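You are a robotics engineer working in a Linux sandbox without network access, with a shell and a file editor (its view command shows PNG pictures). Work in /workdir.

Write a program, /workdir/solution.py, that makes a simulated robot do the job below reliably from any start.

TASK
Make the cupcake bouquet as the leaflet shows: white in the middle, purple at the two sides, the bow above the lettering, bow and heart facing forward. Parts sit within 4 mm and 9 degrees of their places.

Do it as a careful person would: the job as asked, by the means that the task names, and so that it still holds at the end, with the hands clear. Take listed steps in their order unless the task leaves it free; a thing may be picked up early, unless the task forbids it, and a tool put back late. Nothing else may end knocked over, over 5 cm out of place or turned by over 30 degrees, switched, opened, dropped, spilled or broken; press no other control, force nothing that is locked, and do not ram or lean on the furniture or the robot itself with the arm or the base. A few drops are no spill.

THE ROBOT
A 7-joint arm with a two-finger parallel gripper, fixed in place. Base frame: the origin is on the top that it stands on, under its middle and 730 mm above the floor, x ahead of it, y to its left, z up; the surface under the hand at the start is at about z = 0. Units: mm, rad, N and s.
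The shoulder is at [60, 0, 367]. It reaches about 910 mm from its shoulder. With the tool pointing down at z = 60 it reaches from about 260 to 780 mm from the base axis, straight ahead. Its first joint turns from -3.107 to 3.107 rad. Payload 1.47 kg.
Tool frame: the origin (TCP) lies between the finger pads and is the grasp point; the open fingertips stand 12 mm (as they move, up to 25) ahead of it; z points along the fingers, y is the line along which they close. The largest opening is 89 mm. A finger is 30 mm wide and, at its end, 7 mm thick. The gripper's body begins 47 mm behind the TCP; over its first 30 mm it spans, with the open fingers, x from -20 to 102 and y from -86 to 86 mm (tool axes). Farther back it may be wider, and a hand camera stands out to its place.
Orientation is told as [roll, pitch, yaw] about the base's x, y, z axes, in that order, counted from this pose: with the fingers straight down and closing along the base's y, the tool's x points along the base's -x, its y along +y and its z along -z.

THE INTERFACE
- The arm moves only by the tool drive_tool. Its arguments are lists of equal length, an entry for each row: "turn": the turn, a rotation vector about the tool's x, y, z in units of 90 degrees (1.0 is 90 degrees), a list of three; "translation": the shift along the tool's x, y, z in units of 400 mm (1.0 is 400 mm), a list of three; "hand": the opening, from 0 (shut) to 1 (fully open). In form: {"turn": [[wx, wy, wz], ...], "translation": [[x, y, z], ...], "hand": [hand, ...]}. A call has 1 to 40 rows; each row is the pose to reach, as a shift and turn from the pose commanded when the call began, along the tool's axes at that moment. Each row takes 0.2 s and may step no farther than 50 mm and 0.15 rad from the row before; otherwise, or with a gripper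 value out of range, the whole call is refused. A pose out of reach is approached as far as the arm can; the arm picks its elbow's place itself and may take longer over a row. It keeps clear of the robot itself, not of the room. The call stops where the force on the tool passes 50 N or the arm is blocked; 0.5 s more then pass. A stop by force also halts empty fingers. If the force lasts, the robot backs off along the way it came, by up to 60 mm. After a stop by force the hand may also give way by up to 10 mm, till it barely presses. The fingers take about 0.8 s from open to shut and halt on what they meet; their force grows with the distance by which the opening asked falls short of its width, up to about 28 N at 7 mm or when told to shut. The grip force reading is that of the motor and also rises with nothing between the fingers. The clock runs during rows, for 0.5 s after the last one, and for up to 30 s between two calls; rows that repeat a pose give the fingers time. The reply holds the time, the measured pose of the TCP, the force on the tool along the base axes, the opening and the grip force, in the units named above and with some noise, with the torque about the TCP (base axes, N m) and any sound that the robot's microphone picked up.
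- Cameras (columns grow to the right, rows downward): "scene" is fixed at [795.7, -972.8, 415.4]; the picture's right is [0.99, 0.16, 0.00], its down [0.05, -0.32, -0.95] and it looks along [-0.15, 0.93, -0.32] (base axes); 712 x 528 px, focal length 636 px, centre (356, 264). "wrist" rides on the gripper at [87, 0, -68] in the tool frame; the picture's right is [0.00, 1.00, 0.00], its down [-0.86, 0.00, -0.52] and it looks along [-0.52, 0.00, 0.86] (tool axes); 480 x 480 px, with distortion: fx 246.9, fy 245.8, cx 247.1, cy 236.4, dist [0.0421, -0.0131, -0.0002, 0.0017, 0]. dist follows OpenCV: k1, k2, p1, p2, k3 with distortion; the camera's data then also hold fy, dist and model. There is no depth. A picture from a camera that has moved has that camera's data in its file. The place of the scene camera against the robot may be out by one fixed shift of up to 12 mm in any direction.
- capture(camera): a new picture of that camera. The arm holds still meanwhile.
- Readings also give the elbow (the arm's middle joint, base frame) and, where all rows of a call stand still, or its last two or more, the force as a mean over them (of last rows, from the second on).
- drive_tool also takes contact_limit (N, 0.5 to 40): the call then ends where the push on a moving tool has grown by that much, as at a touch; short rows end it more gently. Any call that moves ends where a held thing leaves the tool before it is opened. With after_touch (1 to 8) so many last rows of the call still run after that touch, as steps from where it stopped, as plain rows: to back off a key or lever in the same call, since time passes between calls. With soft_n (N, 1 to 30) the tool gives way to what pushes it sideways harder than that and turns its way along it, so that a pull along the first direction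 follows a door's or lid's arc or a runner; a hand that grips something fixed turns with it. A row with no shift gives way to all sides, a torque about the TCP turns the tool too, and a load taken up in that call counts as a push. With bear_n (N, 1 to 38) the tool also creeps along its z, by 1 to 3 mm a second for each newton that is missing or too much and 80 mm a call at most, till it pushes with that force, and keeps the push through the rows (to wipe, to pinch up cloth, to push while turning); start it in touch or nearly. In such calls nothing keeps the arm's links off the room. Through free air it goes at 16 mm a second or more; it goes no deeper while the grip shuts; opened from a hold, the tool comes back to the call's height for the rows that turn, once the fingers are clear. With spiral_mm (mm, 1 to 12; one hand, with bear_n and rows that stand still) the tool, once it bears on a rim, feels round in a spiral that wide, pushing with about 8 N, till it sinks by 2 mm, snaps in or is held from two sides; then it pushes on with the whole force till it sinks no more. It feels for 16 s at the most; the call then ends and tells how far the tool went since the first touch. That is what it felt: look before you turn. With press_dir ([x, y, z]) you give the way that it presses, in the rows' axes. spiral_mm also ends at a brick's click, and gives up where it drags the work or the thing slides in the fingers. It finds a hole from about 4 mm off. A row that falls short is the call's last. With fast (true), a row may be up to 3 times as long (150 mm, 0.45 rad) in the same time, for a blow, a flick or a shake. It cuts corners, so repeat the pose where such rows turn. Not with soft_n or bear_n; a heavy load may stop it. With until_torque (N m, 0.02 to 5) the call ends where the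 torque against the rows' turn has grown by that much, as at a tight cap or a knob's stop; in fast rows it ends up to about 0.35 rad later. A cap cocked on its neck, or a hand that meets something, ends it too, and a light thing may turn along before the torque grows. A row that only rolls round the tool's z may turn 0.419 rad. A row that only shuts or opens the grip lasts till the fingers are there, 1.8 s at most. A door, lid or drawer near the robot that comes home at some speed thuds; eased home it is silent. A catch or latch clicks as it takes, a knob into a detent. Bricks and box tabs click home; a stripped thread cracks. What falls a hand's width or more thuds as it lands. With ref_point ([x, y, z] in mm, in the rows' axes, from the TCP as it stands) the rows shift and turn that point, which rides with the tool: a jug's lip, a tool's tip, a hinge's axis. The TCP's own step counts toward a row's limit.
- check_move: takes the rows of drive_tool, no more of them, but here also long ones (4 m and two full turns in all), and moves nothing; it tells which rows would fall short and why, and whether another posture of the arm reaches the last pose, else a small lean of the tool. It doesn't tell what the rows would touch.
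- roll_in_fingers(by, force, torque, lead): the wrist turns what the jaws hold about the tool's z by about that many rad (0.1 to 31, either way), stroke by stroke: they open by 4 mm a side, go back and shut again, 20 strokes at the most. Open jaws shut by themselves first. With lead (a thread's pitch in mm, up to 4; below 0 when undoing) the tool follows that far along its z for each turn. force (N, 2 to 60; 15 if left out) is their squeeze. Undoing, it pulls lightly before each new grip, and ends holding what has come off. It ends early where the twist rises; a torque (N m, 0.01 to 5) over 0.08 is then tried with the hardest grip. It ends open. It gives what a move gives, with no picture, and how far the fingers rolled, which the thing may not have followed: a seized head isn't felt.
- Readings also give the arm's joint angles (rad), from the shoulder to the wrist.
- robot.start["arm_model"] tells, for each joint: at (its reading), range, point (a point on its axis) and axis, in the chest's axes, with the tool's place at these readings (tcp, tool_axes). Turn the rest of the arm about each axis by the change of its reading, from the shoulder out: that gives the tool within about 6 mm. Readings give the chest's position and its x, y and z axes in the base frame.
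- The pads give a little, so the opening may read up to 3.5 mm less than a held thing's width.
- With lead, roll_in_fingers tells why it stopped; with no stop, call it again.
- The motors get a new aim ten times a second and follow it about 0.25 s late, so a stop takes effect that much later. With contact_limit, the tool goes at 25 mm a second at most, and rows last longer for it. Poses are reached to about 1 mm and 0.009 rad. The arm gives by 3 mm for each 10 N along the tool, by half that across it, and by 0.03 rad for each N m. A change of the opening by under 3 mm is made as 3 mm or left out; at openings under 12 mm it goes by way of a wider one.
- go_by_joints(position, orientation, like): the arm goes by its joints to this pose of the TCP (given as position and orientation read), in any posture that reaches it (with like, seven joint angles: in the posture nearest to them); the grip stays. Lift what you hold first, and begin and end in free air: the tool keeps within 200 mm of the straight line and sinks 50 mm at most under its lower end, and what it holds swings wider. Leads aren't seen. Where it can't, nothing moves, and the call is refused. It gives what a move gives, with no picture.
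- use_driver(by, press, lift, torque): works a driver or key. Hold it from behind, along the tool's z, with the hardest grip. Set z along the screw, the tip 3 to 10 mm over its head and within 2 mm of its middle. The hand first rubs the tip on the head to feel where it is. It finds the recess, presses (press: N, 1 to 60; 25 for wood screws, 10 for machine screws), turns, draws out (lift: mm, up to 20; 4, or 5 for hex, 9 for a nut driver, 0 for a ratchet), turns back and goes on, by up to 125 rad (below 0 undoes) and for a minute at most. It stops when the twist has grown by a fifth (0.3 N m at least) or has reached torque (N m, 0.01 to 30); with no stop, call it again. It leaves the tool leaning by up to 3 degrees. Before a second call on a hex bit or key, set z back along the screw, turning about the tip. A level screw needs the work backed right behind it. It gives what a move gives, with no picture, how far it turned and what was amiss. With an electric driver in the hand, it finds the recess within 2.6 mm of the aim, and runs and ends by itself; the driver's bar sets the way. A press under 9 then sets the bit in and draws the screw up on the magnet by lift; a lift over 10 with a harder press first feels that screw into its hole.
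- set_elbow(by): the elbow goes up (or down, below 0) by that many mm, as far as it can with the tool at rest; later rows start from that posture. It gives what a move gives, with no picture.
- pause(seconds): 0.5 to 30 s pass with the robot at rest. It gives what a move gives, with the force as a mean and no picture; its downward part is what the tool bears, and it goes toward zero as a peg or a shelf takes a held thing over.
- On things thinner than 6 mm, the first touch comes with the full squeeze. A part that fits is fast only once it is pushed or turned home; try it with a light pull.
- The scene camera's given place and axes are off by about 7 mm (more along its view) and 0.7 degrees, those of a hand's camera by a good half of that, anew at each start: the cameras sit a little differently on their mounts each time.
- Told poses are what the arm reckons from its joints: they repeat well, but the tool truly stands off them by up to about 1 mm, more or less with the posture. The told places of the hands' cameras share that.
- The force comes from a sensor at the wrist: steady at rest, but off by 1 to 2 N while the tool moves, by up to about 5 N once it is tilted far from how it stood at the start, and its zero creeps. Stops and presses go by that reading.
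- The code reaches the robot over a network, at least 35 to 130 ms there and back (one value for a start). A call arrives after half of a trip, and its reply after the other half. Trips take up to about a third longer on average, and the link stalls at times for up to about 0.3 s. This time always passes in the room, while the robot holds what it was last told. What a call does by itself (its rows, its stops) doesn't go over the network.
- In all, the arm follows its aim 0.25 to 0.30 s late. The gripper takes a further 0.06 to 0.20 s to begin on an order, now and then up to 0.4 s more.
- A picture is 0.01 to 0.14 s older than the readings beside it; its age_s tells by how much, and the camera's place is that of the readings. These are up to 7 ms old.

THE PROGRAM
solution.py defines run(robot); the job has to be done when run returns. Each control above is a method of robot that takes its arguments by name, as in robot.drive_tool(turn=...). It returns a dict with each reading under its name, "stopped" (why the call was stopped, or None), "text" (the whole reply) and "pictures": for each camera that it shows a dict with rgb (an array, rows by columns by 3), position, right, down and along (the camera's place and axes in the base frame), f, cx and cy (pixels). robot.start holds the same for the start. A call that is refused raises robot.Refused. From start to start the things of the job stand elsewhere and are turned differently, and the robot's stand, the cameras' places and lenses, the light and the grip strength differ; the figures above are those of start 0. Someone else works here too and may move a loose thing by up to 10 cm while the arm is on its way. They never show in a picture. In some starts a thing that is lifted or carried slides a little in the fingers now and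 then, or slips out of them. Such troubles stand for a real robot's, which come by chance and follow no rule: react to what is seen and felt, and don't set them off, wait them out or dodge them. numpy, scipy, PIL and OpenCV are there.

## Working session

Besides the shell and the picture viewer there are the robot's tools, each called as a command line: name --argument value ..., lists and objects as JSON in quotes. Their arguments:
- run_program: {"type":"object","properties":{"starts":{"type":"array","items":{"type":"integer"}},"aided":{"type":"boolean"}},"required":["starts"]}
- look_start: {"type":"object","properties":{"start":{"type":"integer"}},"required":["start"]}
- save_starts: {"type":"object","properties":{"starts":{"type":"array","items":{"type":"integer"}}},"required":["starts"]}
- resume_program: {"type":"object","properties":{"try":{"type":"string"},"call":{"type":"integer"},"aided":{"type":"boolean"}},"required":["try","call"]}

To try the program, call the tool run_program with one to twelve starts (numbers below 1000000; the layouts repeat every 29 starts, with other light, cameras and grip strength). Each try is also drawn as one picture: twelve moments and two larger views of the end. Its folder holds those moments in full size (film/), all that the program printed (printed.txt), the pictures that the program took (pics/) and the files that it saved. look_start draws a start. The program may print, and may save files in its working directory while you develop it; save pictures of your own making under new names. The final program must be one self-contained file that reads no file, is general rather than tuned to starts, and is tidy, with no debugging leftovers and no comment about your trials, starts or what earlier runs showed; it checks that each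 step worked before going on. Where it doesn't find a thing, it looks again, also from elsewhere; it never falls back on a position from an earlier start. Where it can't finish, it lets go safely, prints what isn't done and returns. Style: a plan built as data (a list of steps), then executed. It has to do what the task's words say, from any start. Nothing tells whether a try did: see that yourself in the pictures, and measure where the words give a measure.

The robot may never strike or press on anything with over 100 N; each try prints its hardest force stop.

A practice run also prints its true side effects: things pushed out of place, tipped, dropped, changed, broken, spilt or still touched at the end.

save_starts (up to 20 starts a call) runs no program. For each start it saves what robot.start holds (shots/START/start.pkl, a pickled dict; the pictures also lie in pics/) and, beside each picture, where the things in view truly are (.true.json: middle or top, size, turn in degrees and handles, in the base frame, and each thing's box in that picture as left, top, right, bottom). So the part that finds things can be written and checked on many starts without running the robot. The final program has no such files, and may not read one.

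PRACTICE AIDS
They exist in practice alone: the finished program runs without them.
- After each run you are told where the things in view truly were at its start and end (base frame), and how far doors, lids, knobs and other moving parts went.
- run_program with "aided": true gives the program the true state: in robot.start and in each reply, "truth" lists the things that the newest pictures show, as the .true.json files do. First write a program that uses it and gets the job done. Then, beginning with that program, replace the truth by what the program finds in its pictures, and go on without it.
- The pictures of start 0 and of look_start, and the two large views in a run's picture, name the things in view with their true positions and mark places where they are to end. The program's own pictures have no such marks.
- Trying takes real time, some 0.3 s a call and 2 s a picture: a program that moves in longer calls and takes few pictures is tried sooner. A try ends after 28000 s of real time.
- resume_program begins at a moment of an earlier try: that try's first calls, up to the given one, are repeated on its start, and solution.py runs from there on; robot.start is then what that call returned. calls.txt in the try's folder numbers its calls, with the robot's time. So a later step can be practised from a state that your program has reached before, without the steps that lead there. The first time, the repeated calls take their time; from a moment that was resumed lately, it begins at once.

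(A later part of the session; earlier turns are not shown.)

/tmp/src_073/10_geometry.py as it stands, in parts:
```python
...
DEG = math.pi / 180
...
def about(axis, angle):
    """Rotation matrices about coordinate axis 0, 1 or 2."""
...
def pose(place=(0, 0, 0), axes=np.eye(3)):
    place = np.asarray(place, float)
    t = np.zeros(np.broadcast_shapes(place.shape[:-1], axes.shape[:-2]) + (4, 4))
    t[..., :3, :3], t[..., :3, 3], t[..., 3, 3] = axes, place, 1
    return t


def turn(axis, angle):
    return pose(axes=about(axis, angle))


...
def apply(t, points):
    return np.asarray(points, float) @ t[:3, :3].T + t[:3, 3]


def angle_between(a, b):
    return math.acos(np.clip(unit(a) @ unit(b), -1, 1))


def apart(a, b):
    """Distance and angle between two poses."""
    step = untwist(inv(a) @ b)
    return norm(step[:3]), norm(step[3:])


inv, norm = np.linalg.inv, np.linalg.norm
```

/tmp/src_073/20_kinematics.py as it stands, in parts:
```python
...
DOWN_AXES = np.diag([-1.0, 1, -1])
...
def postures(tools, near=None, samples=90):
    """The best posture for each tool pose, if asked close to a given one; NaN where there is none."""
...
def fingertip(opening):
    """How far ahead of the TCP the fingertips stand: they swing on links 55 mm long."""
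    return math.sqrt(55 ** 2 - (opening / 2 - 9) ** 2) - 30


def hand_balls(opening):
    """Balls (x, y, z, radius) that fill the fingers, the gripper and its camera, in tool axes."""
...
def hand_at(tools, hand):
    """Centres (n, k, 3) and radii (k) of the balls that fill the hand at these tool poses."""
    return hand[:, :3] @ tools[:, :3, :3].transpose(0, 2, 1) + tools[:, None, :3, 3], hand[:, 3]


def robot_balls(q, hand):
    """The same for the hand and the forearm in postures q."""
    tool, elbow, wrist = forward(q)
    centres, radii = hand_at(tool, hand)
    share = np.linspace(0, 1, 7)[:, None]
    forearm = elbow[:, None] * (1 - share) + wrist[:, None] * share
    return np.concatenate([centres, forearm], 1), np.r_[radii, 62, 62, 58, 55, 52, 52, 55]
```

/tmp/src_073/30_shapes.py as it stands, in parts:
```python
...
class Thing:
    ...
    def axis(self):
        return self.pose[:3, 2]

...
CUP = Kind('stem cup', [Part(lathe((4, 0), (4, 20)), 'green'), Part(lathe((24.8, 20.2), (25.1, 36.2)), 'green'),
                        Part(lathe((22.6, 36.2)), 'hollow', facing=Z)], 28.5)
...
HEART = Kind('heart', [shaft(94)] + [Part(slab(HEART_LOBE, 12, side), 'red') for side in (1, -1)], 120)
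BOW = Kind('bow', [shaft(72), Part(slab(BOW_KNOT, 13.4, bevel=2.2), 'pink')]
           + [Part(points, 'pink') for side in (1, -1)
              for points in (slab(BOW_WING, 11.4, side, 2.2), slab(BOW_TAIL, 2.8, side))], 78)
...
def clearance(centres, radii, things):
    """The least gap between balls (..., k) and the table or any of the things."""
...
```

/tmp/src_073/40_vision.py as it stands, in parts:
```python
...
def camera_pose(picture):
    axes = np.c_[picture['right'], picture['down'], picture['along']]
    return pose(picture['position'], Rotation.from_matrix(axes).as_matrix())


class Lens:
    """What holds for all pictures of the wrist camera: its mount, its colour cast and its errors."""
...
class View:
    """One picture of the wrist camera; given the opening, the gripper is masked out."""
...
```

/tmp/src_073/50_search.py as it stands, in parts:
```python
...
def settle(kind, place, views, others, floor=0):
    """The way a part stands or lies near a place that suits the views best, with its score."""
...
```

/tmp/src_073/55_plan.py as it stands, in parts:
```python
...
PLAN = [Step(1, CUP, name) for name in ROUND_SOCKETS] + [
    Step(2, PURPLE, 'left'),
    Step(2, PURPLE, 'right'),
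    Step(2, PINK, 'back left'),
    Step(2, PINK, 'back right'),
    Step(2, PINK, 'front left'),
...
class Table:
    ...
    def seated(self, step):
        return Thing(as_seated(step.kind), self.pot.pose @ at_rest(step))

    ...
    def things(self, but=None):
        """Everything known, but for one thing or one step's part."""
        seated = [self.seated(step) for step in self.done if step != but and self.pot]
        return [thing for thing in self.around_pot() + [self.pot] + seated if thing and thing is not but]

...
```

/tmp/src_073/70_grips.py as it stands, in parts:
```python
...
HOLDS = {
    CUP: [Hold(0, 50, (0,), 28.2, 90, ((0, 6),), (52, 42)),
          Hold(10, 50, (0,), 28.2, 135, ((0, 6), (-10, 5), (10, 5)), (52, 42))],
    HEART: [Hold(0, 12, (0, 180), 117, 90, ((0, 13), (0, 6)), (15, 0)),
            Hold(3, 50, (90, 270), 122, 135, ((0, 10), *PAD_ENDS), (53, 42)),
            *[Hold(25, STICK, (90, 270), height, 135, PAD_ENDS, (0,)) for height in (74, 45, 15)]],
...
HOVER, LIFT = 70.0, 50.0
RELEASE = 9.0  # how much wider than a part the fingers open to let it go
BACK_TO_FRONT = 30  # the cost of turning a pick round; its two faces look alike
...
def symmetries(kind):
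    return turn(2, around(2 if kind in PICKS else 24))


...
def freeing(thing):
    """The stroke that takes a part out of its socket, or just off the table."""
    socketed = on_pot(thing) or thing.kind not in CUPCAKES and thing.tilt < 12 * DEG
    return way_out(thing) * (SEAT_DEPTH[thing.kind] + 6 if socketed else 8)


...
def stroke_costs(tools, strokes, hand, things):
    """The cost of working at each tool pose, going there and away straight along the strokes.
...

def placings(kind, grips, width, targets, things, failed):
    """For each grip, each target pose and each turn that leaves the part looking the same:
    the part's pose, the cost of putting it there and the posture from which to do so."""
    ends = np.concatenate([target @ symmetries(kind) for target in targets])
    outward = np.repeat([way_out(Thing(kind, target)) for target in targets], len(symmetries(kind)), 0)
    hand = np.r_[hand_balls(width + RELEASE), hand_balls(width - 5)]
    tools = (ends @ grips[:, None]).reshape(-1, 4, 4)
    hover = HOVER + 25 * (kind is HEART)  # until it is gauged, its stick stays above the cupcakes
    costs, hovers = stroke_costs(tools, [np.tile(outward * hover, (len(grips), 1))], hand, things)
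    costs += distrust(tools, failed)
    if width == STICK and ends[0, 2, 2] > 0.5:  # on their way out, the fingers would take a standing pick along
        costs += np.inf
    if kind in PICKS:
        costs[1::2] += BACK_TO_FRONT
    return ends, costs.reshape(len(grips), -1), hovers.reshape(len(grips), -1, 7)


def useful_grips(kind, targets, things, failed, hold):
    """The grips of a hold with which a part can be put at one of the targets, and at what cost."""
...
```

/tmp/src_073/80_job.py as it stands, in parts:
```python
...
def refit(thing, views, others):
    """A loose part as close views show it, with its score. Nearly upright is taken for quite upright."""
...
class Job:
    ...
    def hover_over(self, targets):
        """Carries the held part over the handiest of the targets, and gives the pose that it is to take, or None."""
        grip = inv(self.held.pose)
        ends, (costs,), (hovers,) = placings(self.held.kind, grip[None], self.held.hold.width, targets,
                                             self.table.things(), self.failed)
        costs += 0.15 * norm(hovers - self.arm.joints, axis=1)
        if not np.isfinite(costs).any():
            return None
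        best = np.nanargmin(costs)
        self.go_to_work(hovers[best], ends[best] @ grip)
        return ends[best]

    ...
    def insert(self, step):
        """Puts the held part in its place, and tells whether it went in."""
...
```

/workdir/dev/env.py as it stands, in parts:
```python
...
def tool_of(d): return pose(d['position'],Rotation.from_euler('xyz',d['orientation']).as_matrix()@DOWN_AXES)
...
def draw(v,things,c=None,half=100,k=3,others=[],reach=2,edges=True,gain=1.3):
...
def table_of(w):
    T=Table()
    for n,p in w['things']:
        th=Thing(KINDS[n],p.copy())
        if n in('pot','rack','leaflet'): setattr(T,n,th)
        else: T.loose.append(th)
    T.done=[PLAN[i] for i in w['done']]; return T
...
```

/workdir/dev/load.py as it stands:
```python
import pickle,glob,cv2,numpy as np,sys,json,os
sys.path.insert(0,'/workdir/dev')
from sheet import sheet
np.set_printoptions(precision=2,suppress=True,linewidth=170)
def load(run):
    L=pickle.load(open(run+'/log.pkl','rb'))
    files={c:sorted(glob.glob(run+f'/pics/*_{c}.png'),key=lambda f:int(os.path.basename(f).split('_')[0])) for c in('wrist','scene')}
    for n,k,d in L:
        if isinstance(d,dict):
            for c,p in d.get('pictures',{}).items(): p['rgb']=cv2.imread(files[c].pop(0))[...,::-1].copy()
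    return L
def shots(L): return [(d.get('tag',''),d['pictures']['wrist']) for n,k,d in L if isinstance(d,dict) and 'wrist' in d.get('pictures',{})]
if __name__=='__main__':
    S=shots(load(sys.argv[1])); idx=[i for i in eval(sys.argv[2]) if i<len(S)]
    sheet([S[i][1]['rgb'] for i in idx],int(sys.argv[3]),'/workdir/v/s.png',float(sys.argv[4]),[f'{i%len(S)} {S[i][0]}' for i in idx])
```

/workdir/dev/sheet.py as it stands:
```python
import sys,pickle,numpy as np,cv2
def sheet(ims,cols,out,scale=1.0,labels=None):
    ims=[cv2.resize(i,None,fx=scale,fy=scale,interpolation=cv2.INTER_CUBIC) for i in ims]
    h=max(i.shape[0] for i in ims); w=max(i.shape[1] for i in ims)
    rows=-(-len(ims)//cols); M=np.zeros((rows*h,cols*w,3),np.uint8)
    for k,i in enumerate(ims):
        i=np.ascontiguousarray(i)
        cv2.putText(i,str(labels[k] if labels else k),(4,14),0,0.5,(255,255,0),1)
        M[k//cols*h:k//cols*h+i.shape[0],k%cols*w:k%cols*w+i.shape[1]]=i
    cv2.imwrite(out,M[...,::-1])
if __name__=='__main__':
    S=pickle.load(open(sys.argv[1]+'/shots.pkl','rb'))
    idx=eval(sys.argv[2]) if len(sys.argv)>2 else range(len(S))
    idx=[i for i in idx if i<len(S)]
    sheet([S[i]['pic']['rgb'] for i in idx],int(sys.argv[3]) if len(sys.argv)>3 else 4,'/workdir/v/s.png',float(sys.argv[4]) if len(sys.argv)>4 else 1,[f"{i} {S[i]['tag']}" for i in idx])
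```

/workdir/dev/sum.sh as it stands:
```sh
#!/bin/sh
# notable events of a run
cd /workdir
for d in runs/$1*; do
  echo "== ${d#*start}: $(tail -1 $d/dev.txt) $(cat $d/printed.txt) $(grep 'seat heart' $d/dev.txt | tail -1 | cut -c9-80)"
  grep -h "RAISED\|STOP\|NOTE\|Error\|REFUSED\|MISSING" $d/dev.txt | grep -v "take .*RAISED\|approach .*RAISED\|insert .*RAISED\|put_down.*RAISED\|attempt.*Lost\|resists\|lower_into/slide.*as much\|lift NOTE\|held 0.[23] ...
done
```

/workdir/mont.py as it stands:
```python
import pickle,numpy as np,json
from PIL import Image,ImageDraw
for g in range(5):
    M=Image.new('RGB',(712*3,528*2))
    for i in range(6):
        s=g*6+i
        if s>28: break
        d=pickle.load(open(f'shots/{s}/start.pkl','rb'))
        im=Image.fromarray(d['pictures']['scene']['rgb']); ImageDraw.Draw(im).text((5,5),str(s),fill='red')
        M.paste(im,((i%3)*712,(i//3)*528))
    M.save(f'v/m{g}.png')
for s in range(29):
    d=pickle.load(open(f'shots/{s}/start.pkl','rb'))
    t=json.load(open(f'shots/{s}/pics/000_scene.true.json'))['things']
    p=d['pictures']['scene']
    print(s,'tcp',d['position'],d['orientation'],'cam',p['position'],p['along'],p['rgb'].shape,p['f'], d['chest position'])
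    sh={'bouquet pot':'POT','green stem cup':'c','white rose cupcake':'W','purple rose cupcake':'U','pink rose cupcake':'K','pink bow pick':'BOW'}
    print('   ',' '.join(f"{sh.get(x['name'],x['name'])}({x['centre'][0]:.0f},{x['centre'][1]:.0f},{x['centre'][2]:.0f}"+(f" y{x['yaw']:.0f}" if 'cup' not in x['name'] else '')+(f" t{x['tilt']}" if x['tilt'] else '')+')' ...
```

```bash
cd /workdir; ls runs/075_start238; dev/sum.sh 075 150; for s in 238 241; do grep -n "grip cost\|gauge\|tug\|seat bow\|seat heart" runs/075_start$s/dev.txt | tail -12 | cut -c1-150; grep -A1 "update" runs/075_start$s/dev.txt | cut -c1-700 | head -6; done
```

```text
calls.txt
dev.txt
film
film.png
log.pkl
pics
printed.txt
solution.py
== 234: real 613 cpu 78 calls 567 pics 154  heart back 3 score 0.56 tilt 2.2 2.2 [-4.59  0.24  0.26] 
292 STOP fetch/take/close_on/grip stopped in row 1: the held thing left the tool
336 STOP fetch/take/withdraw/slide stopped in row 1: the held thing left the tool
427 STOP fetch/take/withdraw/slide stopped in row 5: the held thing left the tool
c428 p112 measure_held [] RAISED Lost('the white cupcake is not where it was')
MISSING ['white cupcake']
== 238: real 548 cpu 65 calls 509 pics 139  heart back 3 score 0.72 tilt 0.2 0.3 [0.05 0.15 0.31] 
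   held 0.74 [-6.88  0.14 -0.4 ] [-0.01 -3.76 -0.  ] NOTE
326 STOP fetch/take/withdraw/slide stopped in row 1: the held thing left the tool
   seat pink cupcake back right 1 score 0.81 tilt 0.8 1.2 [-2.99 -1.49 -3.08] NOTE
== 241: real 539 cpu 59 calls 515 pics 137  heart back 3 score 0.66 tilt 2.6 2.6 [ 5.07  0.19 -0.31] 
c346 p93 sight [<pink cupcake [ 185.8 -200.9   31.9] t2.6> [V]] RAISED Lost('the pink cupcake is not where it was')
   gauge 0.72 0.94 [-2.28  0.54 -2.27] [ 0.71  0.32 -2.31] NOTE
282:   grip cost 8.5 w 48 open 64 lean 15 [-1.01 -0.06  0.4   2.82 -0.18  0.66 -0.36]
307:   grip cost 7.0 w 48 open 64 lean 15 [-0.83 -0.05 -0.38  2.81  0.17  0.65  0.23]
332:   grip cost 2.4 w 12 open 28 lean 30 [0.15 0.81 0.05 1.4  0.51 0.53 2.15]
339:   gauge 0.84 0.98 [ 1.   -0.06 -0.91] [ 0.93 -0.21 -0.91] 
347:   tug 1.5414558799896119 True 
349:   seat heart back 1 score 0.86 tilt 1.6 1.7 [1.01 0.82 0.24] 
352:   grip cost 16.2 w 14 open 30 lean 45 [-0.24  0.71  0.42  1.81  1.29  0.27  1.16]
359:   gauge 0.54 0.00 [ 0.15  0.6  -1.35] [ 0.13  0.35 -1.35] 
367:   tug 1.1309794066022194 True 
369:   seat bow front 1 score 0.60 tilt 1.7 1.7 [ 0.67 -0.8   1.36] 
387:   seat heart back 3 score 0.72 tilt 0.2 0.3 [0.05 0.15 0.31] 
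389:   seat bow front 3 score 0.67 tilt 1.8 1.8 [ 1.26 -1.03  0.34] 
c26 p12 update [[V V V V V V V V]] -> None (16.2s)
     [<pot [ 466.2 -109.5   80.5] t0.2> <rack [680.9 127.7   7.5] t0.1> <leaflet [ 469.1 -492.5  130. ] t0.0>] <stem cup [695.3 163.1  35.6] t2.3> <stem cup [406.3 211.6  27.1] t5.8> <stem cup [576.1 279.4  28.3] t2.9> <stem cup [606.5   2.9  38.9] t1.5> <stem cup [604.5 104.   38.6] t2.2> <stem cup [554.9  55.4  38.5] t2.3> <stem cup [704.7  13.4  23.3] t44.6> <purple cupcake [ 294.2 -224.8   31.6] t0.8> <purple cupcake [ 307.1 -369.4   28.8] t4.9> <pink cupcake [ 219.2 -148.3   31.8] t2.9> <pink cupcake [  61.7 -286.6   32. ] t1.9> <pink cupcake [ 214.1 -250.1   31.5] t2.8> <pink cupcake [ 112.9 -240.5   32.3] t1.3> <heart [809.4 202.1 127.7] t0.5> <bow [755.8 150.1  86.4] t0.1> <white cup
286:   grip cost 7.5 w 48 open 64 lean 15 [-0.38 -0.1  -0.21  2.88  0.33  0.55  0.7 ]
311:   grip cost 6.9 w 48 open 64 lean 15 [-0.9  -0.04  0.28  2.8  -0.11  0.65 -0.3 ]
336:   grip cost 2.2 w 12 open 28 lean 30 [0.31 0.77 0.07 1.5  0.41 0.41 2.42]
343:   gauge 0.72 0.94 [-2.28  0.54 -2.27] [ 0.71  0.32 -2.31] NOTE
351:   tug 1.3402119222576276 True 
353:   seat heart back 1 score 0.71 tilt 1.2 1.3 [ 1.73 -0.25 -0.52] 
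356:   grip cost 1.7 w 14 open 30 lean -0 [ 0.34  1.04  0.07  0.91 -0.07  1.19 -0.36]
363:   gauge 0.77 0.01 [-0.72  0.73  0.39] [-0.91  0.25  0.39] 
371:   tug 0.6813054260290772 True 
373:   seat bow front 1 score 0.73 tilt 3.0 3.0 [-0.49 -1.31 -0.03] 
391:   seat heart back 3 score 0.66 tilt 2.6 2.6 [ 5.07  0.19 -0.31] 
393:   seat bow front 3 score 0.72 tilt 0.5 0.5 [-0.33 -0.71  0.16] 
c27 p12 update [[V V V V V V V V]] -> None (11.9s)
     [<pot [456.2 -27.8  80. ] t0.1> <rack [636.9 231.5   7.7] t0.1> <leaflet [ 547.4 -482.   130. ] t0.0>] <stem cup [793.7  20.8  26.5] t2.9> <stem cup [640.7  47.2  28.5] t0.6> <stem cup [612.8 258.1  38.3] t2.5> <stem cup [664.1 306.4  36.5] t4.6> <stem cup [560.3 107.8  38.3] t4.4> <stem cup [561.3 210.1  38.1] t2.4> <stem cup [510.  162.1  38.2] t2.4> <purple cupcake [ 354.2 -420.6   27. ] t5.2> <purple cupcake [ 348.5 -125.6   30.8] t4.1> <pink cupcake [ 439.1 -235.2   27.9] t6.2> <pink cupcake [ 143.2 -254.5   30.9] t1.9> <pink cupcake [277.1 -93.3  31.3] t2.4> <pink cupcake [ 186.3 -200.7   31.6] t2.1> <heart [769.  303.  126.4] t0.9> <bow [714.5 252.5  84.4] t0.2> <white cupcake [ 
--
c352 p96 update [[V V V] None] -> None (0.6s)
     [<pot [456.2 -27.9  80.2] t0.1> <rack [637.  231.8   7.6] t0.2> <leaflet [ 547.4 -482.   130. ] t0.0>] <pink cupcake [276.4 -93.1  31.5] t2.1> <heart [769.2 302.9 126.1] t0.9> <bow [714.1 252.4  84.8] t0.2> <white cupcake [ 231.3 -147.9   31.6] t1.7> <pink cupcake [ 208.6 -263.7   31.7] t1.6>  []
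```

```bash
cd /workdir/dev; cat > a16.py <<'EOF'
from env import *
import sys
for run in sys.argv[1:]:
    L=pickle.load(open(f'/workdir/runs/{run}/log.pkl','rb')); last=None
    for i,(n,k,d) in enumerate(L):
        if isinstance(d,dict) and 'world' in d:
            w=d['world']; s=[(nm,round(math.degrees(math.atan2(p[1,0],p[0,0]))/10)*10,round(angle_between(p[:3,2],Z)/DEG/3)*3) for nm,p in w['things'] if nm in('rack','heart','bow','pot')]
            if w['held'] and w['held'][0] in('heart','bow'):
                p=tool_of([x[2] for x in L[:i] if isinstance(x[2],dict) and 'orientation' in x[2]][-1])@w['held'][1]; s.append(('held',round(math.degrees(math.atan2(p[1,0],p[0,0]))/10)*10))
            if s!=last: print(run,i,d['tag'][-30:],s); last=s
EOF
python3 a16.py 075_start238 075_start241; sed -n 349,360p ../runs/075_start238/dev.txt | cut -c1-150
```

```text
075_start238 4 begin/sweep_pictures []
075_start238 28 begin/inspect_pot/views_of [('pot', -120, 0), ('rack', -140, 0), ('heart', -140, 0), ('bow', -140, 0)]
075_start238 442 take/measure_held/look_at_hand [('pot', -120, 0), ('rack', -140, 0), ('bow', -140, 0), ('held', -130)]
075_start238 451 sert/measure_held/look_at_hand [('pot', -120, 0), ('rack', -140, 0), ('bow', -140, 0), ('held', -120)]
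075_start238 464 execute/attempt [('pot', -120, 0), ('rack', -140, 0), ('bow', -140, 0)]
075_start238 477 take/measure_held/look_at_hand [('pot', -120, 0), ('rack', -140, 0), ('held', -140)]
075_start238 486 sert/measure_held/look_at_hand [('pot', -120, 0), ('rack', -140, 0), ('held', 60)]
075_start238 499 execute/attempt [('pot', -120, 0), ('rack', -140, 0)]
075_start241 5 begin/sweep_pictures []
075_start241 30 begin/inspect_pot/views_of [('pot', 40, 0), ('rack', -140, 0), ('heart', -140, 0), ('bow', -140, 0)]
075_start241 448 take/measure_held/look_at_hand [('pot', 40, 0), ('rack', -140, 0), ('bow', -140, 0), ('held', -140)]
075_start241 459 sert/measure_held/look_at_hand [('pot', 40, 0), ('rack', -140, 0), ('bow', -140, 0), ('held', 40)]
075_start241 472 execute/attempt [('pot', 40, 0), ('rack', -140, 0), ('bow', -140, 0)]
075_start241 484 take/measure_held/look_at_hand [('pot', 40, 0), ('rack', -140, 0), ('held', -140)]
075_start241 494 sert/measure_held/look_at_hand [('pot', 40, 0), ('rack', -140, 0), ('held', 40)]
075_start241 507 execute/attempt [('pot', 40, 0), ('rack', -140, 0)]
   seat heart back 1 score 0.86 tilt 1.6 1.7 [1.01 0.82 0.24] 
c464 p127 check_seat [heart@back [V]] -> None (0.0s)
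c464 p127 attempt [heart@back] -> None (1.1s)
   grip cost 16.2 w 14 open 30 lean 45 [-0.24  0.71  0.42  1.81  1.29  0.27  1.16]
c467 p128 sight [<bow [754.3 149.6  86. ] t0.0> [V]] -> 0.56 (0.5s)
c467 p128 approach [<bow [754.3 149.6  86. ] t0.0> <functools._lru_cache_wrapper object at 0x7f5bd8b3d6f0>] -> [[16.23 [0 14 [0 180] 78 90 [[0 12] [0 
c470 p129 sight [<bow [753.4 148.8  86. ] t0.0> [V V]] -> 0.56 (1.0s)
c477 p130 measure_held [] -> V (0.0s)
c477 p130 take [<bow [753.4 148.8  86. ] t0.0> <functools._lru_cache_wrapper object at 0x7f5bd8b3d6f0>] -> None (1.8s)
c486 p131 measure_held [] -> V (0.0s)
   gauge 0.54 0.00 [ 0.15  0.6  -1.35] [ 0.13  0.35 -1.35] 
   pot 0.29 [ 0.55 -0.51 -0.01 -0.    0.    0.12]
```

```bash
cd /workdir/dev; cat ../src/20_kinematics.py; grep -n "def table_of" -A12 env.py z9.py | head -30
```

```text
# ---------------------------------------------------------------- the arm's shape

SHOULDER = np.array([60.0, 0, 367])
UPPER_ARM = np.array([52.5, 0, 293])
FOREARM = np.array([-77.5, 0, 342.5])
WRIST_TO_TCP = np.array([-76.0, 0, 246.8])
FLANGE_AXES = np.diag([-1.0, -1, 1])
DOWN_AXES = np.diag([-1.0, 1, -1])
JOINT_MIN = np.array([-3.054, -2.024, -3.054, 0.4, -3.054, -1.658, -3.054])  # 0.4: elbow straight
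JOINT_MAX = np.array([3.054, 2.059, 3.054, 3.159, 3.054, 3.106, 3.054])
FULL_OPENING = 89.0


def forward(q):
    """Tool pose, elbow and wrist for joint angles (..., 7)."""
    q = np.moveaxis(np.asarray(q, float), -1, 0)
    upper = about(2, q[0]) @ about(1, q[1]) @ about(2, q[2])
    fore = upper @ about(1, q[3])
    hand = fore @ about(2, q[4]) @ about(1, q[5])
    elbow = SHOULDER + upper @ UPPER_ARM
    wrist = elbow + fore @ FOREARM
    return pose(wrist + hand @ WRIST_TO_TCP, hand @ about(2, q[6]) @ FLANGE_AXES), elbow, wrist


def joint_solutions(tools, samples):
    """Postures for tool poses (n, 4, 4), sampled over the last joint, and the pose each is for."""
    index = np.repeat(np.arange(len(tools)), samples)
    q7 = np.tile(np.linspace(-2.95, 2.95, samples), len(tools))
    hand = tools[index, :3, :3] @ FLANGE_AXES @ about(2, -q7)
    reach = np.einsum('nji,nj->ni', hand, tools[index, :3, 3] - SHOULDER) - WRIST_TO_TCP
    a, b = norm(UPPER_ARM), norm(FOREARM)
    with np.errstate(invalid='ignore', divide='ignore'):
        bend = np.arccos(((reach ** 2).sum(1) - a * a - b * b) / (2 * a * b))
        q4 = angle_between(UPPER_ARM, FOREARM) + bend
        span = about(1, -q4) @ UPPER_ARM + FOREARM
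        roll = np.arcsin(-reach[:, 1] / span[:, 0])
    ok = np.isfinite(roll)
    index, q7, hand, reach, q4, span, roll = (v[ok] for v in (index, q7, hand, reach, q4, span, roll))
    found = []
    for q5 in (roll, wrap(math.pi - roll)):
        q6 = wrap(np.arctan2(span[:, 0] * np.cos(q5), span[:, 2]) - np.arctan2(reach[:, 0], reach[:, 2]))
        m = hand @ about(1, -q6) @ about(2, -q5) @ about(1, -q4)
        for s in (1, -1):
            found.append(np.c_[np.arctan2(s * m[:, 1, 2], s * m[:, 0, 2]),
                               s * np.arccos(np.clip(m[:, 2, 2], -1, 1)),
                               np.arctan2(s * m[:, 2, 1], -s * m[:, 2, 0]), q4, q5, q6, q7])
    q, index = np.vstack(found), np.tile(index, 4)
    ok = (joint_room(q) > 0.08).all(1)
    return q[ok], index[ok]


def joint_room(q):
    """How far each joint is from its ends. With the upper arm rolled, the forearm meets the shoulder sooner."""
    return np.minimum(q - JOINT_MIN, JOINT_MAX - q - 0.2 * np.abs(q[..., 2:3]) * np.eye(7)[3])


def awkwardness(q):
    """Low with the elbow up, the wrist bent forward and every joint far from its ends."""
    cramped = (np.maximum(0, 1 - joint_room(q) / 0.45) ** 2).sum(-1)
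    straight = np.exp(-(np.maximum(q[..., 5] + 0.17, 0) / 0.3) ** 2)
    return 1.5 * q[..., 2] ** 2 + 0.25 * q[..., 4] ** 2 + 0.03 * q[..., 6] ** 2 + 4 * cramped + 3 * straight


def postures(tools, near=None, samples=90):
    """The best posture for each tool pose, if asked close to a given one; NaN where there is none."""
    tools = np.asarray(tools)
    q, index = joint_solutions(tools, samples)
    cost = awkwardness(q)
    if near is not None:
        cost = 0.1 * cost + ((q - np.broadcast_to(near, (len(tools), 7))[index]) ** 2).sum(1)
    order = np.lexsort((cost, index))
    solved, first = np.unique(index[order], return_index=True)
    best = np.full((len(tools), 7), np.nan)
    best[solved] = q[order[first]]
    return best


def fingertip(opening):
    """How far ahead of the TCP the fingertips stand: they swing on links 55 mm long."""
    return math.sqrt(55 ** 2 - (opening / 2 - 9) ** 2) - 30


def hand_balls(opening):
    """Balls (x, y, z, radius) that fill the fingers, the gripper and its camera, in tool axes."""
    half, tip = opening / 2, fingertip(opening)
    finger = [(x, half + 3.5, tip - back, 3.8) for x in (-11.5, -4, 4, 11.5) for back in (3.5, 10)]
    finger += [(x, half + 6.5, tip - back, 7.5) for x in (-8, 8) for back in (19, 31)]
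    finger += [(x, half + 11, tip - 46, 11) for x in (-5, 5)]
    finger += [(0, half + 21, tip - 64, 12), (0, half + 32, tip - 85, 11)]
    side = finger + [(0, 31, -68, 24), (0, 40, -58, 14), (0, 22, -100, 31), (0, 15, -135, 37)]
    middle = [(0, 0, -68, 24), (-38, 0, -100, 22), (-38, 0, -120, 22), (93, 0, -78, 23),
              (68, 0, -104, 10), (50, 0, -122, 10), (0, 0, -175, 41), (0, 0, -215, 43), (0, 0, -255, 45)]
    return np.array(side + [(x, -y, z, r) for x, y, z, r in side] + middle, float)


def hand_at(tools, hand):
    """Centres (n, k, 3) and radii (k) of the balls that fill the hand at these tool poses."""
    return hand[:, :3] @ tools[:, :3, :3].transpose(0, 2, 1) + tools[:, None, :3, 3], hand[:, 3]


def robot_balls(q, hand):
    """The same for the hand and the forearm in postures q."""
    tool, elbow, wrist = forward(q)
    centres, radii = hand_at(tool, hand)
    share = np.linspace(0, 1, 7)[:, None]
    forearm = elbow[:, None] * (1 - share) + wrist[:, None] * share
    return np.concatenate([centres, forearm], 1), np.r_[radii, 62, 62, 58, 55, 52, 52, 55]
env.py:42:def table_of(w):
env.py-43-    T=Table()
env.py-44-    for n,p in w['things']:
env.py-45-        th=Thing(KINDS[n],p.copy())
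env.py-46-        if n in('pot','rack','leaflet'): setattr(T,n,th)
env.py-47-        else: T.loose.append(th)
env.py-48-    T.done=[PLAN[i] for i in w['done']]; return T
env.py-49-def job_views(run):
env.py-50-    L=load(run); d=L[0][2]; mount=inv(tool_of(d))@camera_pose(d['pictures']['wrist']); op=89; V={}
env.py-51-    lens=Lens(d['pictures']['wrist'],mount)
env.py-52-    for i,(n,k,d) in enumerate(L):
env.py-53-        if not isinstance(d,dict): continue
env.py-54-        op=d.get('opening',op)
```

```bash
cd /workdir/dev; cat > a17.py <<'EOF'
from env import *
import sys
for run,i in (('075_start238',477),('075_start241',484)):
    L=pickle.load(open(f'/workdir/runs/{run}/log.pkl','rb')); w=L[i][2]['world']; T=table_of(w); at=w['held'][1]
    step=PLAN[-1]; targets=T.seated(step).pose[None]
    g,c=useful_grips(BOW,targets,T.things(),[],HOLDS[BOW][0])
    print(run,'useful',[(round(math.asin(-x[2,0])/DEG),round(x[1,1]),round(y,1)) for x,y in zip(g,c)])
    j=np.argmin([apart(x,inv(at))[0]+60*apart(x,inv(at))[1] for x in g]); print('off',(at@g[j])[:3,3])
    hand=np.r_[hand_balls(14+RELEASE),hand_balls(9)]
    for grip in (g[j],inv(at)):
        ends,costs,hov=placings(BOW,grip[None],14,targets,T.things(),[]); print(costs)
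        tool=ends[0]@grip; q=postures([tool]); h=postures([pose(70*ends[0][:3,2])@tool],near=q)
        print(' gap',clearance(*hand_at(tool[None],hand),T.things()),q,h,[clearance(*robot_balls(q+(h-q)*s,hand),T.things()) for s in(0,.15,.35,.65,1)])
EOF
python3 a17.py | sed 's/np.float[0-9]*//g; s/array//g'
```

```text
075_start238 useful [(75, 1, (7.2)), (60, 1, (4.5)), (45, 1, (3.6)), (30, 1, (8.1)), (15, 1, (9.3)), (-15, 1, (53.7)), (-30, 1, (52.9)), (-60, 1, (50.2)), (-75, 1, (23.1)), (75, -1, (7.9)), (60, -1, (34.5)), (45, -1, (33.6)), (30, -1, (38.1)), (15, -1, (39.3)), (-15, -1, (23.7)), (-30, -1, (22.9)), (-60, -1, (20.2)), (-75, -1, (22.8)), (75, 1, (9.5)), (60, 1, (7.0)), (45, 1, (5.6)), (30, 1, (6.2)), (-30, 1, (55.3)), (-60, 1, (52.7)), (-75, 1, (25.4)), (75, -1, (10.1)), (60, -1, (37.0)), (45, -1, (13.8)), (30, -1, (36.2)), (-30, -1, (25.3)), (-60, -1, (22.7)), (-75, -1, (25.1))]
off [0.57 0.   0.12]
[[ 9.71 31.46]]
 gap [15.29] [[-1.12  0.6  -0.02  2.9  -1.4  -1.    1.89]] [[-1.2   0.29 -0.12  3.05 -1.69 -0.97  2.09]] [([15.29]), ([21.93]), ([27.91]), ([20.26]), ([7.24])]
[[ inf 31.4]]
 gap [15.86] [[-1.12  0.6  -0.03  2.9  -1.4  -1.    1.89]] [[nan nan nan nan nan nan nan]] [([nan]), ([nan]), ([nan]), ([nan]), ([nan])]
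075_start241 useful [(75, 1, (8.0)), (60, 1, (5.1)), (45, 1, (3.2)), (30, 1, (2.1)), (15, 1, (1.5)), (0, 1, (1.3)), (-15, 1, (16.5)), (-30, 1, (47.0)), (-45, 1, (48.3)), (-60, 1, (50.0)), (-75, 1, (53.3)), (75, -1, (38.0)), (60, -1, (35.1)), (45, -1, (33.2)), (30, -1, (32.1)), (15, -1, (1.3)), (0, -1, (1.2)), (-15, -1, (16.5)), (-30, -1, (17.0)), (-45, -1, (18.3)), (-60, -1, (20.0)), (-75, -1, (23.3)), (75, 1, (10.3)), (60, 1, (7.6)), (45, 1, (5.6)), (30, 1, (4.4)), (15, 1, (3.8)), (0, 1, (3.5)), (-15, 1, (18.7)), (-30, 1, (49.4)), (-45, 1, (50.6)), (-60, 1, (52.5)), (-75, 1, (55.6)), (75, -1, (40.3)), (60, -1, (37.6)), (45, -1, (35.6)), (30, -1, (34.4)), (15, -1, (3.6)), (0, -1, (3.4)), (-15, -1, (18.7)), (-30, -1, (19.4)), (-45, -1, (20.6)), (-60, -1, (22.5)), (-75, -1, (25.6))]
off [1.23 0.   0.19]
[[ 1.34 31.22]]
 gap [13.34] [[-0.4   0.73 -0.01  1.54  0.3   1.45  1.96]] [[-0.38  0.79 -0.09  1.27  0.33  1.67  1.96]] [([13.34]), ([20.56]), ([32.71]), ([45.]), ([45.])]
[[ 1.42 31.29]]
 gap [12.49] [[-0.39  0.74 -0.01  1.53  0.31  1.45  1.96]] [[-0.38  0.79 -0.1   1.27  0.33  1.68  1.96]] [([12.49]), ([20.08]), ([32.46]), ([45.]), ([45.])]
```

```bash
cd /workdir; ls runs/074_start241/pics | tail -4; cat dev/mont.py; python3 dev/mont.py 074_start241 "range(120,144)" "(0,0,480,480)" 6 2>&1 | tail -3
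```

```text
595_wrist.json
595_wrist.png
598_wrist.json
598_wrist.png
import sys,glob
from PIL import Image,ImageDraw
run=sys.argv[1]; idx=[int(x) for x in sys.argv[2].split(',')]; crop=eval(sys.argv[3]) if len(sys.argv)>3 else (0,0,480,480); W=int(sys.argv[4]) if len(sys.argv)>4 else 400
F=sorted(glob.glob(f'/workdir/runs/{run}/pics/*_wrist.png'),key=lambda f:int(f.split('/')[-1].split('_')[0]))
H=W*(crop[3]-crop[1])//(crop[2]-crop[0]); n=min(4,len(idx)); M=Image.new('RGB',(n*W,H*((len(idx)+n-1)//n)))
for k,i in enumerate(idx):
    im=Image.open(F[i]).convert('RGB').crop(crop).resize((W,H),Image.LANCZOS); ImageDraw.Draw(im).text((4,4),f'p{i} '+F[i].split('/')[-1],fill='yellow'); M.paste(im,(k%n*W,k//n*H))
M.save('/tmp/m.png')
    run=sys.argv[1]; idx=[int(x) for x in sys.argv[2].split(',')]; crop=eval(sys.argv[3]) if len(sys.argv)>3 else (0,0,480,480); W=int(sys.argv[4]) if len(sys.argv)>4 else 400
                          ~~~^^^
ValueError: invalid literal for int() with base 10: 'range(120'
```

```bash
cd /workdir; python3 dev/mont.py 074_start241 $(seq -s, -24 -5) "(0,0,480,480)" 280
```

```text
(no output)
```

View /tmp/m.png

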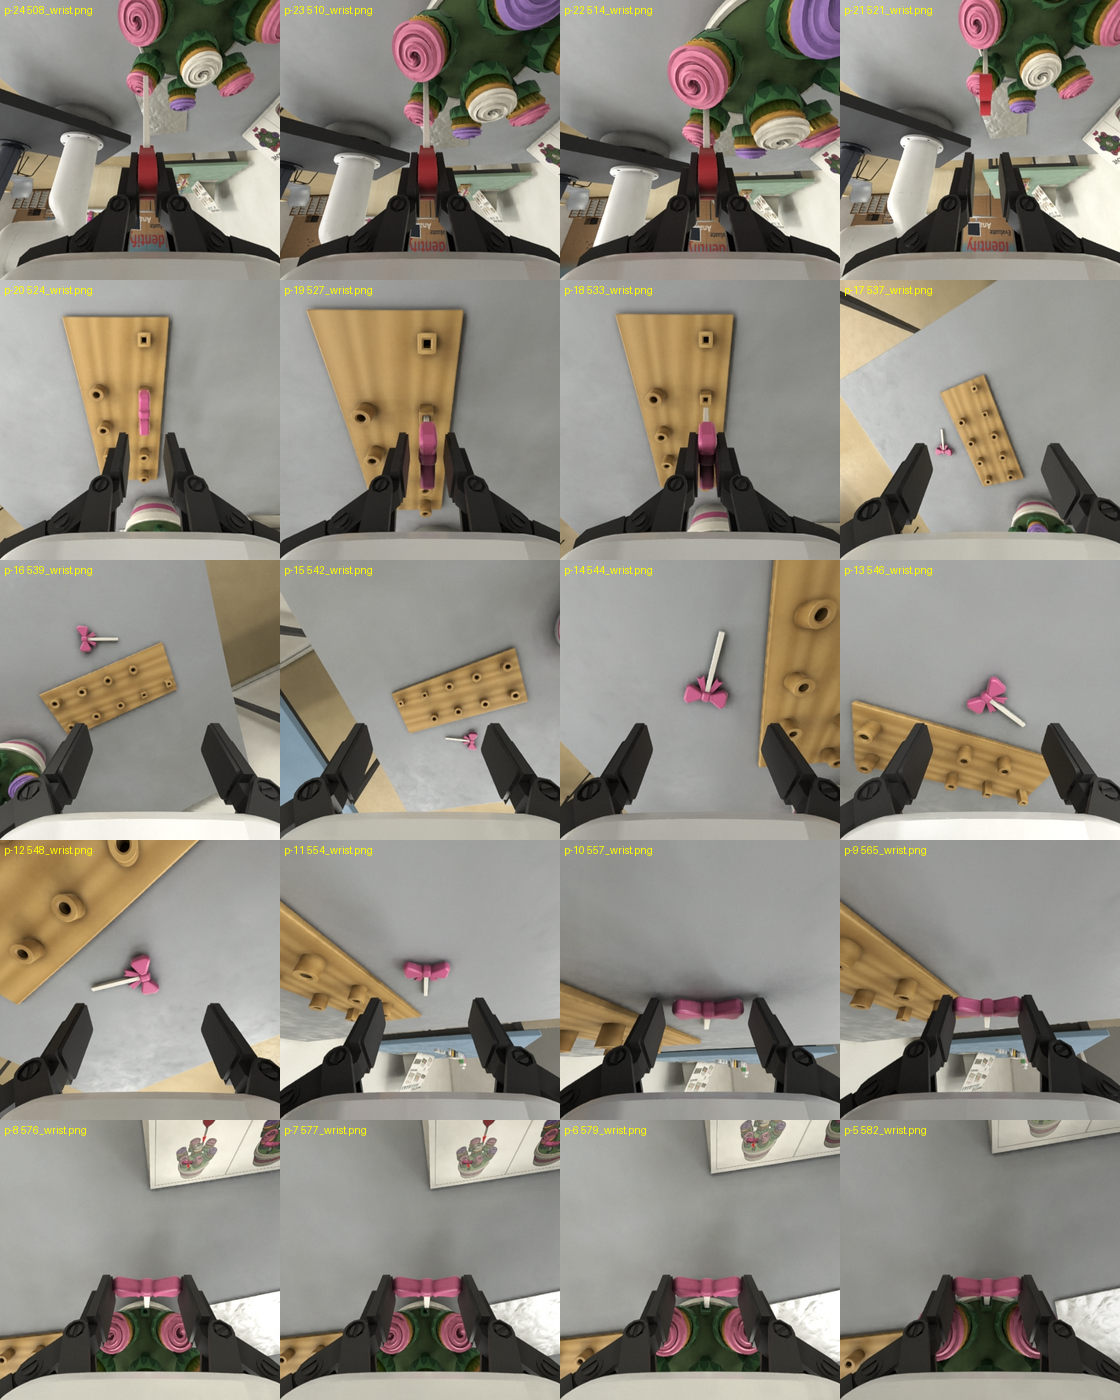

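```bash
cd /workdir; cat dev/env.py | head -42; ls runs/074_start234/pics | grep png | tail -32 | tr '\n' ' '; cat runs/074_start234/pics/$(ls runs/074_start234/pics | grep wrist.json | tail -1) | head -c 700
```

```text
import sys,glob,time,os; sys.path.insert(0,'/workdir/dev')
os.environ['OMP_NUM_THREADS']=os.environ['OPENBLAS_NUM_THREADS']='1'
from load import *
for _f in sorted(glob.glob('/workdir/src/*.py')): exec(compile(open(_f).read(),_f,'exec'))
cv2.setNumThreads(1)
def tool_of(d): return pose(d['position'],Rotation.from_euler('xyz',d['orientation']).as_matrix()@DOWN_AXES)
def views_of(run,cal=True):
    L=load(run); d=L[0][2]; mount=inv(tool_of(d))@camera_pose(d['pictures']['wrist']); op=89; V=[]
    if cal is False: lens=lens_from_fingers([p for t,p in shots(L)[:6]],mount)
    else:
        lens=Lens(d['pictures']['wrist'],mount); lens.error=pickle.load(open('/workdir/v/cal.pkl','rb'))[run][0] if cal is True else cal
    for n,k,d in L:
        if not isinstance(d,dict): continue
        op=d.get('opening',op)
        if 'wrist' in d.get('pictures',{}):
            v=View(d['pictures']['wrist'],lens,op); v.tag=d.get('tag',''); v.truth=d.get('truth',[]); v.pic=d['pictures']['wrist']; v.op=op; V.append(v)
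    return lens,V
def draw(v,things,c=None,half=100,k=3,others=[],reach=2,edges=True,gain=1.3):
    u=v.project(np.asarray(c if c is not None else things[0].middle,float)) if half<240 else np.array([240,240.])
    M=np.array([[k,0,-(u[0]-half)*k],[0,k,-(u[1]-half)*k]],float)
    im=cv2.warpAffine(v.pic['rgb']/v.lens.cast*gain+(v.free==0)[...,None]*np.array([0,0,50]),M,(int(2*half*k),)*2,flags=cv2.INTER_CUBIC); im=np.clip(im,0,255).astype(np.uint8)
    def dots(P,col,s):
        for x,y in P@M[:,:2].T+M[:,2]:
            if 0<=x<im.shape[1]-1 and 0<=y<im.shape[0]-1: im[int(y):int(y)+s,int(x):int(x)+s]=col
    for t in things:
        e=find_edges(v,t,[o for o in list(things)+list(others) if o is not t],reach)
        if edges: dots(e.pixels[e.found],(255,255,0),2)
        dots(v.project(apply(t.pose,e.points)),(255,0,0) if t.kind.name not in('heart','bow','pink cupcake') else (0,0,255),2)
    return im
def true_things(V,name): 
    out={}
    for v in V:
        for t in v.truth:
            if name in t['name']: out[tuple(np.round(np.array(t['centre'][:2])/1).tolist())]=t
    res=[]
    for t in out.values():
        if all(norm(np.subtract(t['centre'],r['centre']))>8 for r in res): res.append(t)
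    return res
RUNS=sorted(glob.glob('/workdir/runs/00[78]*'))
_LOG=open(os.devnull,'w')
KINDS={k.name:k for k in (POT,RACK,LEAFLET,CUP,HEART,BOW)+CUPCAKES}
def table_of(w):
199_wrist.png 202_wrist.png 209_wrist.png 215_wrist.png 217_wrist.png 220_wrist.png 224_wrist.png 228_wrist.png 230_wrist.png 232_wrist.png 235_wrist.png 238_wrist.png 240_wrist.png 242_wrist.png 245_wrist.png 247_wrist.png 249_wrist.png 252_wrist.png 254_wrist.png 256_wrist.png 259_wrist.png 261_wrist.png 263_wrist.png 266_wrist.png 268_wrist.png 270_wrist.png 272_wrist.png 275_wrist.png 277_wrist.png 279_wrist.png 281_wrist.png 284_wrist.png {"position": [710.1, -409.0, 239.2], "right": [-0.8904, -0.0874, -0.4468], "down": [-0.2042, 0.9538, 0.2204], "along": [0.4068, 0.2875, -0.8671], "f": 246.9, "cx": 247.1, "cy": 236.4, "fy": 245.8, "dist": [0.0421, -0.0131, -0.0002, 0.0017, 0], "model": "radial", "age_s": 0.045}
```

```bash
cd /workdir/dev; cat > a18.py <<'EOF'
from env import *
import json
from PIL import Image
from sheet import sheet
L=pickle.load(open('/workdir/runs/075_start234/log.pkl','rb'))
w=[d['world'] for n,k,d in L if isinstance(d,dict) and 'world' in d and len(d['world']['done'])==6][0]
T=table_of(w); T.loose=[t for t in T.loose if t.kind is not CUP]
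T.ground=[p[:2,3] for n,p in [d['world'] for n,k,d in L if isinstance(d,dict) and 'world' in d and len(d['world']['things'])>10][0]['things'] if n not in('pot','rack','leaflet')]
d=L[0][2]; mount=inv(tool_of(d))@camera_pose(d['pictures']['wrist'])
def pic(n):
    p=json.load(open(f'/workdir/runs/074_start234/pics/{n}_wrist.json')); p['rgb']=np.array(Image.open(f'/workdir/runs/074_start234/pics/{n}_wrist.png').convert('RGB')); return p
lens=Lens(pic(224),mount); lens.error=w['error']; lens.cast=w['cast']
V=[]
for n in (228,230,232):
    v=View(pic(n),lens,66); v.pic=pic(n); V.append(v)
cup,s=settle(CUP,np.array([805,-346,30.]),V,T.things(),0); cup,s=refit(cup,V,T.things()); T.loose.append(cup)
if __name__=='__main__':
    print(cup.middle,cup.axis,cup.tilt/DEG,s,apply(inv(T.rack.pose),cup.middle),cup.axis@T.rack.pose[:3,:3])
    sheet([draw(v,[cup],None,130,1.6,edges=False) for v in V],3,'/tmp/m.png',1,['']*3)
EOF
python3 a18.py
```

```text
[ 807.8  -339.63   30.55] [0.28 0.65 0.71] 44.76773298468725 0.8280730249733201 [-107.42   28.15   30.88] [-0.21 -0.67  0.71]
```

View /tmp/m.png

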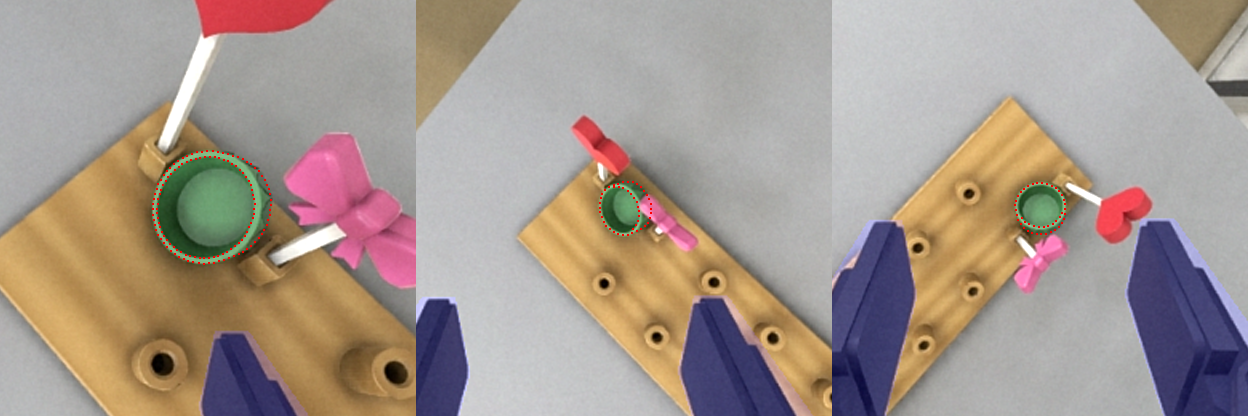

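```bash
cd /workdir/dev; cat > a19.py <<'EOF'
from a18 import *
others=T.things(but=cup)
for lean in range(-45,46,15):
    res=[]
    for turned in (0,math.pi):
        g=pose((0,21,32),about(2,turned)@DOWN_AXES)@turn(1,lean*DEG)@pose((3-fingertip(6))*Z)
        tools=cup.pose@symmetries(CUP)@g
        c,h=stroke_costs(tools,[-HOVER*tools[:,:3,2],freeing(cup)],hand_balls(16),others)
        res+=[(round(turned),i,round(float(x),1)) for i,x in enumerate(c) if x<np.inf]
    print(lean,res)
EOF
python3 a19.py
```

```text
-45 [(0, 19, 4.8)]
-30 []
-15 []
0 []
15 []
30 []
45 [(3, 19, 4.5)]
```

```bash
cd /workdir; cat > /tmp/e3.py <<'EOF'
import sys; sys.path.insert(0,'dev'); import ed
ed.sub('src/70_grips.py',"def placings(kind, grips, width, targets, things, failed):","def placings(kind, grips, width, targets, things, failed, hover=HOVER):",
"    hover = HOVER + 25 * (kind is HEART)  #","    hover += 25 * (kind is HEART)  #")
ed.sub('src/80_job.py',"""        ends, (costs,), (hovers,) = placings(self.held.kind, grip[None], self.held.hold.width, targets,
                                             self.table.things(), self.failed)
""","""        for hover in (HOVER, HOVER - 15):
            ends, (costs,), (hovers,) = placings(self.held.kind, grip[None], self.held.hold.width, targets,
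                                                 self.table.things(), self.failed, hover)
            if costs.min() < BACK_TO_FRONT:
                break
""")
EOF
python3 /tmp/e3.py; cd dev; sed -i 's/ends,costs,hov=placings(BOW,grip\[None\],14,targets,T.things(),\[\]); print(costs)/ends,costs,hov=placings(BOW,grip[None],14,targets,T.things(),[],55); print(costs)/' a17.py; python3 a17.py | grep '^\[\['; cd ..; dev/build.sh
```

```text
[[inf inf]]
[[inf inf]]
[[ 1.34 31.22]]
[[ 1.41 31.29]]
2144 solution.py
```

```bash
cd /workdir/dev; cat > a20.py <<'EOF'
from env import *
L=pickle.load(open(f'/workdir/runs/075_start238/log.pkl','rb')); w=L[477][2]['world']; T=table_of(w); at=w['held'][1]
end=T.seated(PLAN[-1]).pose; hand=np.r_[hand_balls(14+RELEASE),hand_balls(9)]
for e in (end,end@turn(2,math.pi)):
  tool=e@inv(at); q=postures([tool])
  for h in (0,20,40,45,50,55,60,65,70):
    p=postures([pose(h*e[:3,2])@tool],near=q); print(h,p, clearance(*robot_balls(p,hand),T.things()) if np.isfinite(p).all() else '')
print(placings(BOW,inv(at)[None],14,end[None],T.things(),[],55.)[1])
EOF
python3 a20.py; grep -n "hover" ../src/70_grips.py | head; grep -n "placings" a17.py
```

```text
0 [[-1.12  0.6  -0.03  2.9  -1.4  -1.    1.89]] [15.86]
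20 [[-0.79  0.56 -0.32  2.95 -1.42 -1.16  1.96]] [27.8]
40 [[-2.39  0.83  0.92  2.89 -2.2  -0.27  2.49]] [45.]
45 [[-2.42  0.82  0.95  2.89 -2.25 -0.28  2.55]] [43.07]
50 [[-1.65  0.41  0.31  3.02 -1.65 -0.8   2.02]] [15.78]
55 [[-2.49  0.85  1.08  2.86 -2.5  -0.28  2.88]] [37.85]
60 [[-2.54  0.94  1.31  2.81 -2.97 -0.26 -2.75]] [35.24]
65 [[nan nan nan nan nan nan nan]] 
70 [[nan nan nan nan nan nan nan]] 
0 [[ 0.7   0.23 -0.27  2.58 -0.93  1.1   0.43]] [15.86]
20 [[ 0.51  0.15 -0.04  2.6  -0.92  1.17  0.43]] [30.07]
40 [[ 1.29  0.11 -0.78  2.64 -0.83  1.16  0.36]] [45.]
45 [[ 1.34  0.09 -0.83  2.64 -0.83  1.18  0.36]] [45.]
50 [[ 1.42  0.07 -0.9   2.64 -0.83  1.2   0.36]] [45.]
55 [[ 1.57  0.05 -1.03  2.65 -0.82  1.22  0.36]] [45.]
60 [[ 1.88  0.03 -1.34  2.65 -0.82  1.24  0.36]] [45.]
65 [[-0.47 -0.02  1.03  2.66 -0.82  1.26  0.36]] [45.]
70 [[ 0.35 -0.03  0.22  2.66 -0.81  1.28  0.36]] [45.]
[[inf inf]]
81:    costs, hovers = np.full(len(tools), np.inf), np.zeros((len(tools), 7))
88:        hovers[left] = postures((pose(stroke) @ tools)[left], near=q)
89:        smooth = np.abs(hovers[left] - q).max(1) < 0.8
92:        costs[left] += 0.5 * awkwardness(hovers[left])
94:            gap[left] = np.minimum(gap[left], clearance(*robot_balls(q + (hovers[left] - q) * share, hand), things))
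95:    return np.where(gap > 1.2, costs + 15 / np.maximum(gap, 1), np.inf), hovers
107:def placings(kind, grips, width, targets, things, failed, hover=HOVER):
114:    hover += 25 * (kind is HEART)  # until it is gauged, its stick stays above the cupcakes
115:    costs, hovers = stroke_costs(tools, [np.tile(outward * hover, (len(grips), 1))], hand, things)
121:    return ends, costs.reshape(len(grips), -1), hovers.reshape(len(grips), -1, 7)
11:        ends,costs,hov=placings(BOW,grip[None],14,targets,T.things(),[],55); print(costs)
```

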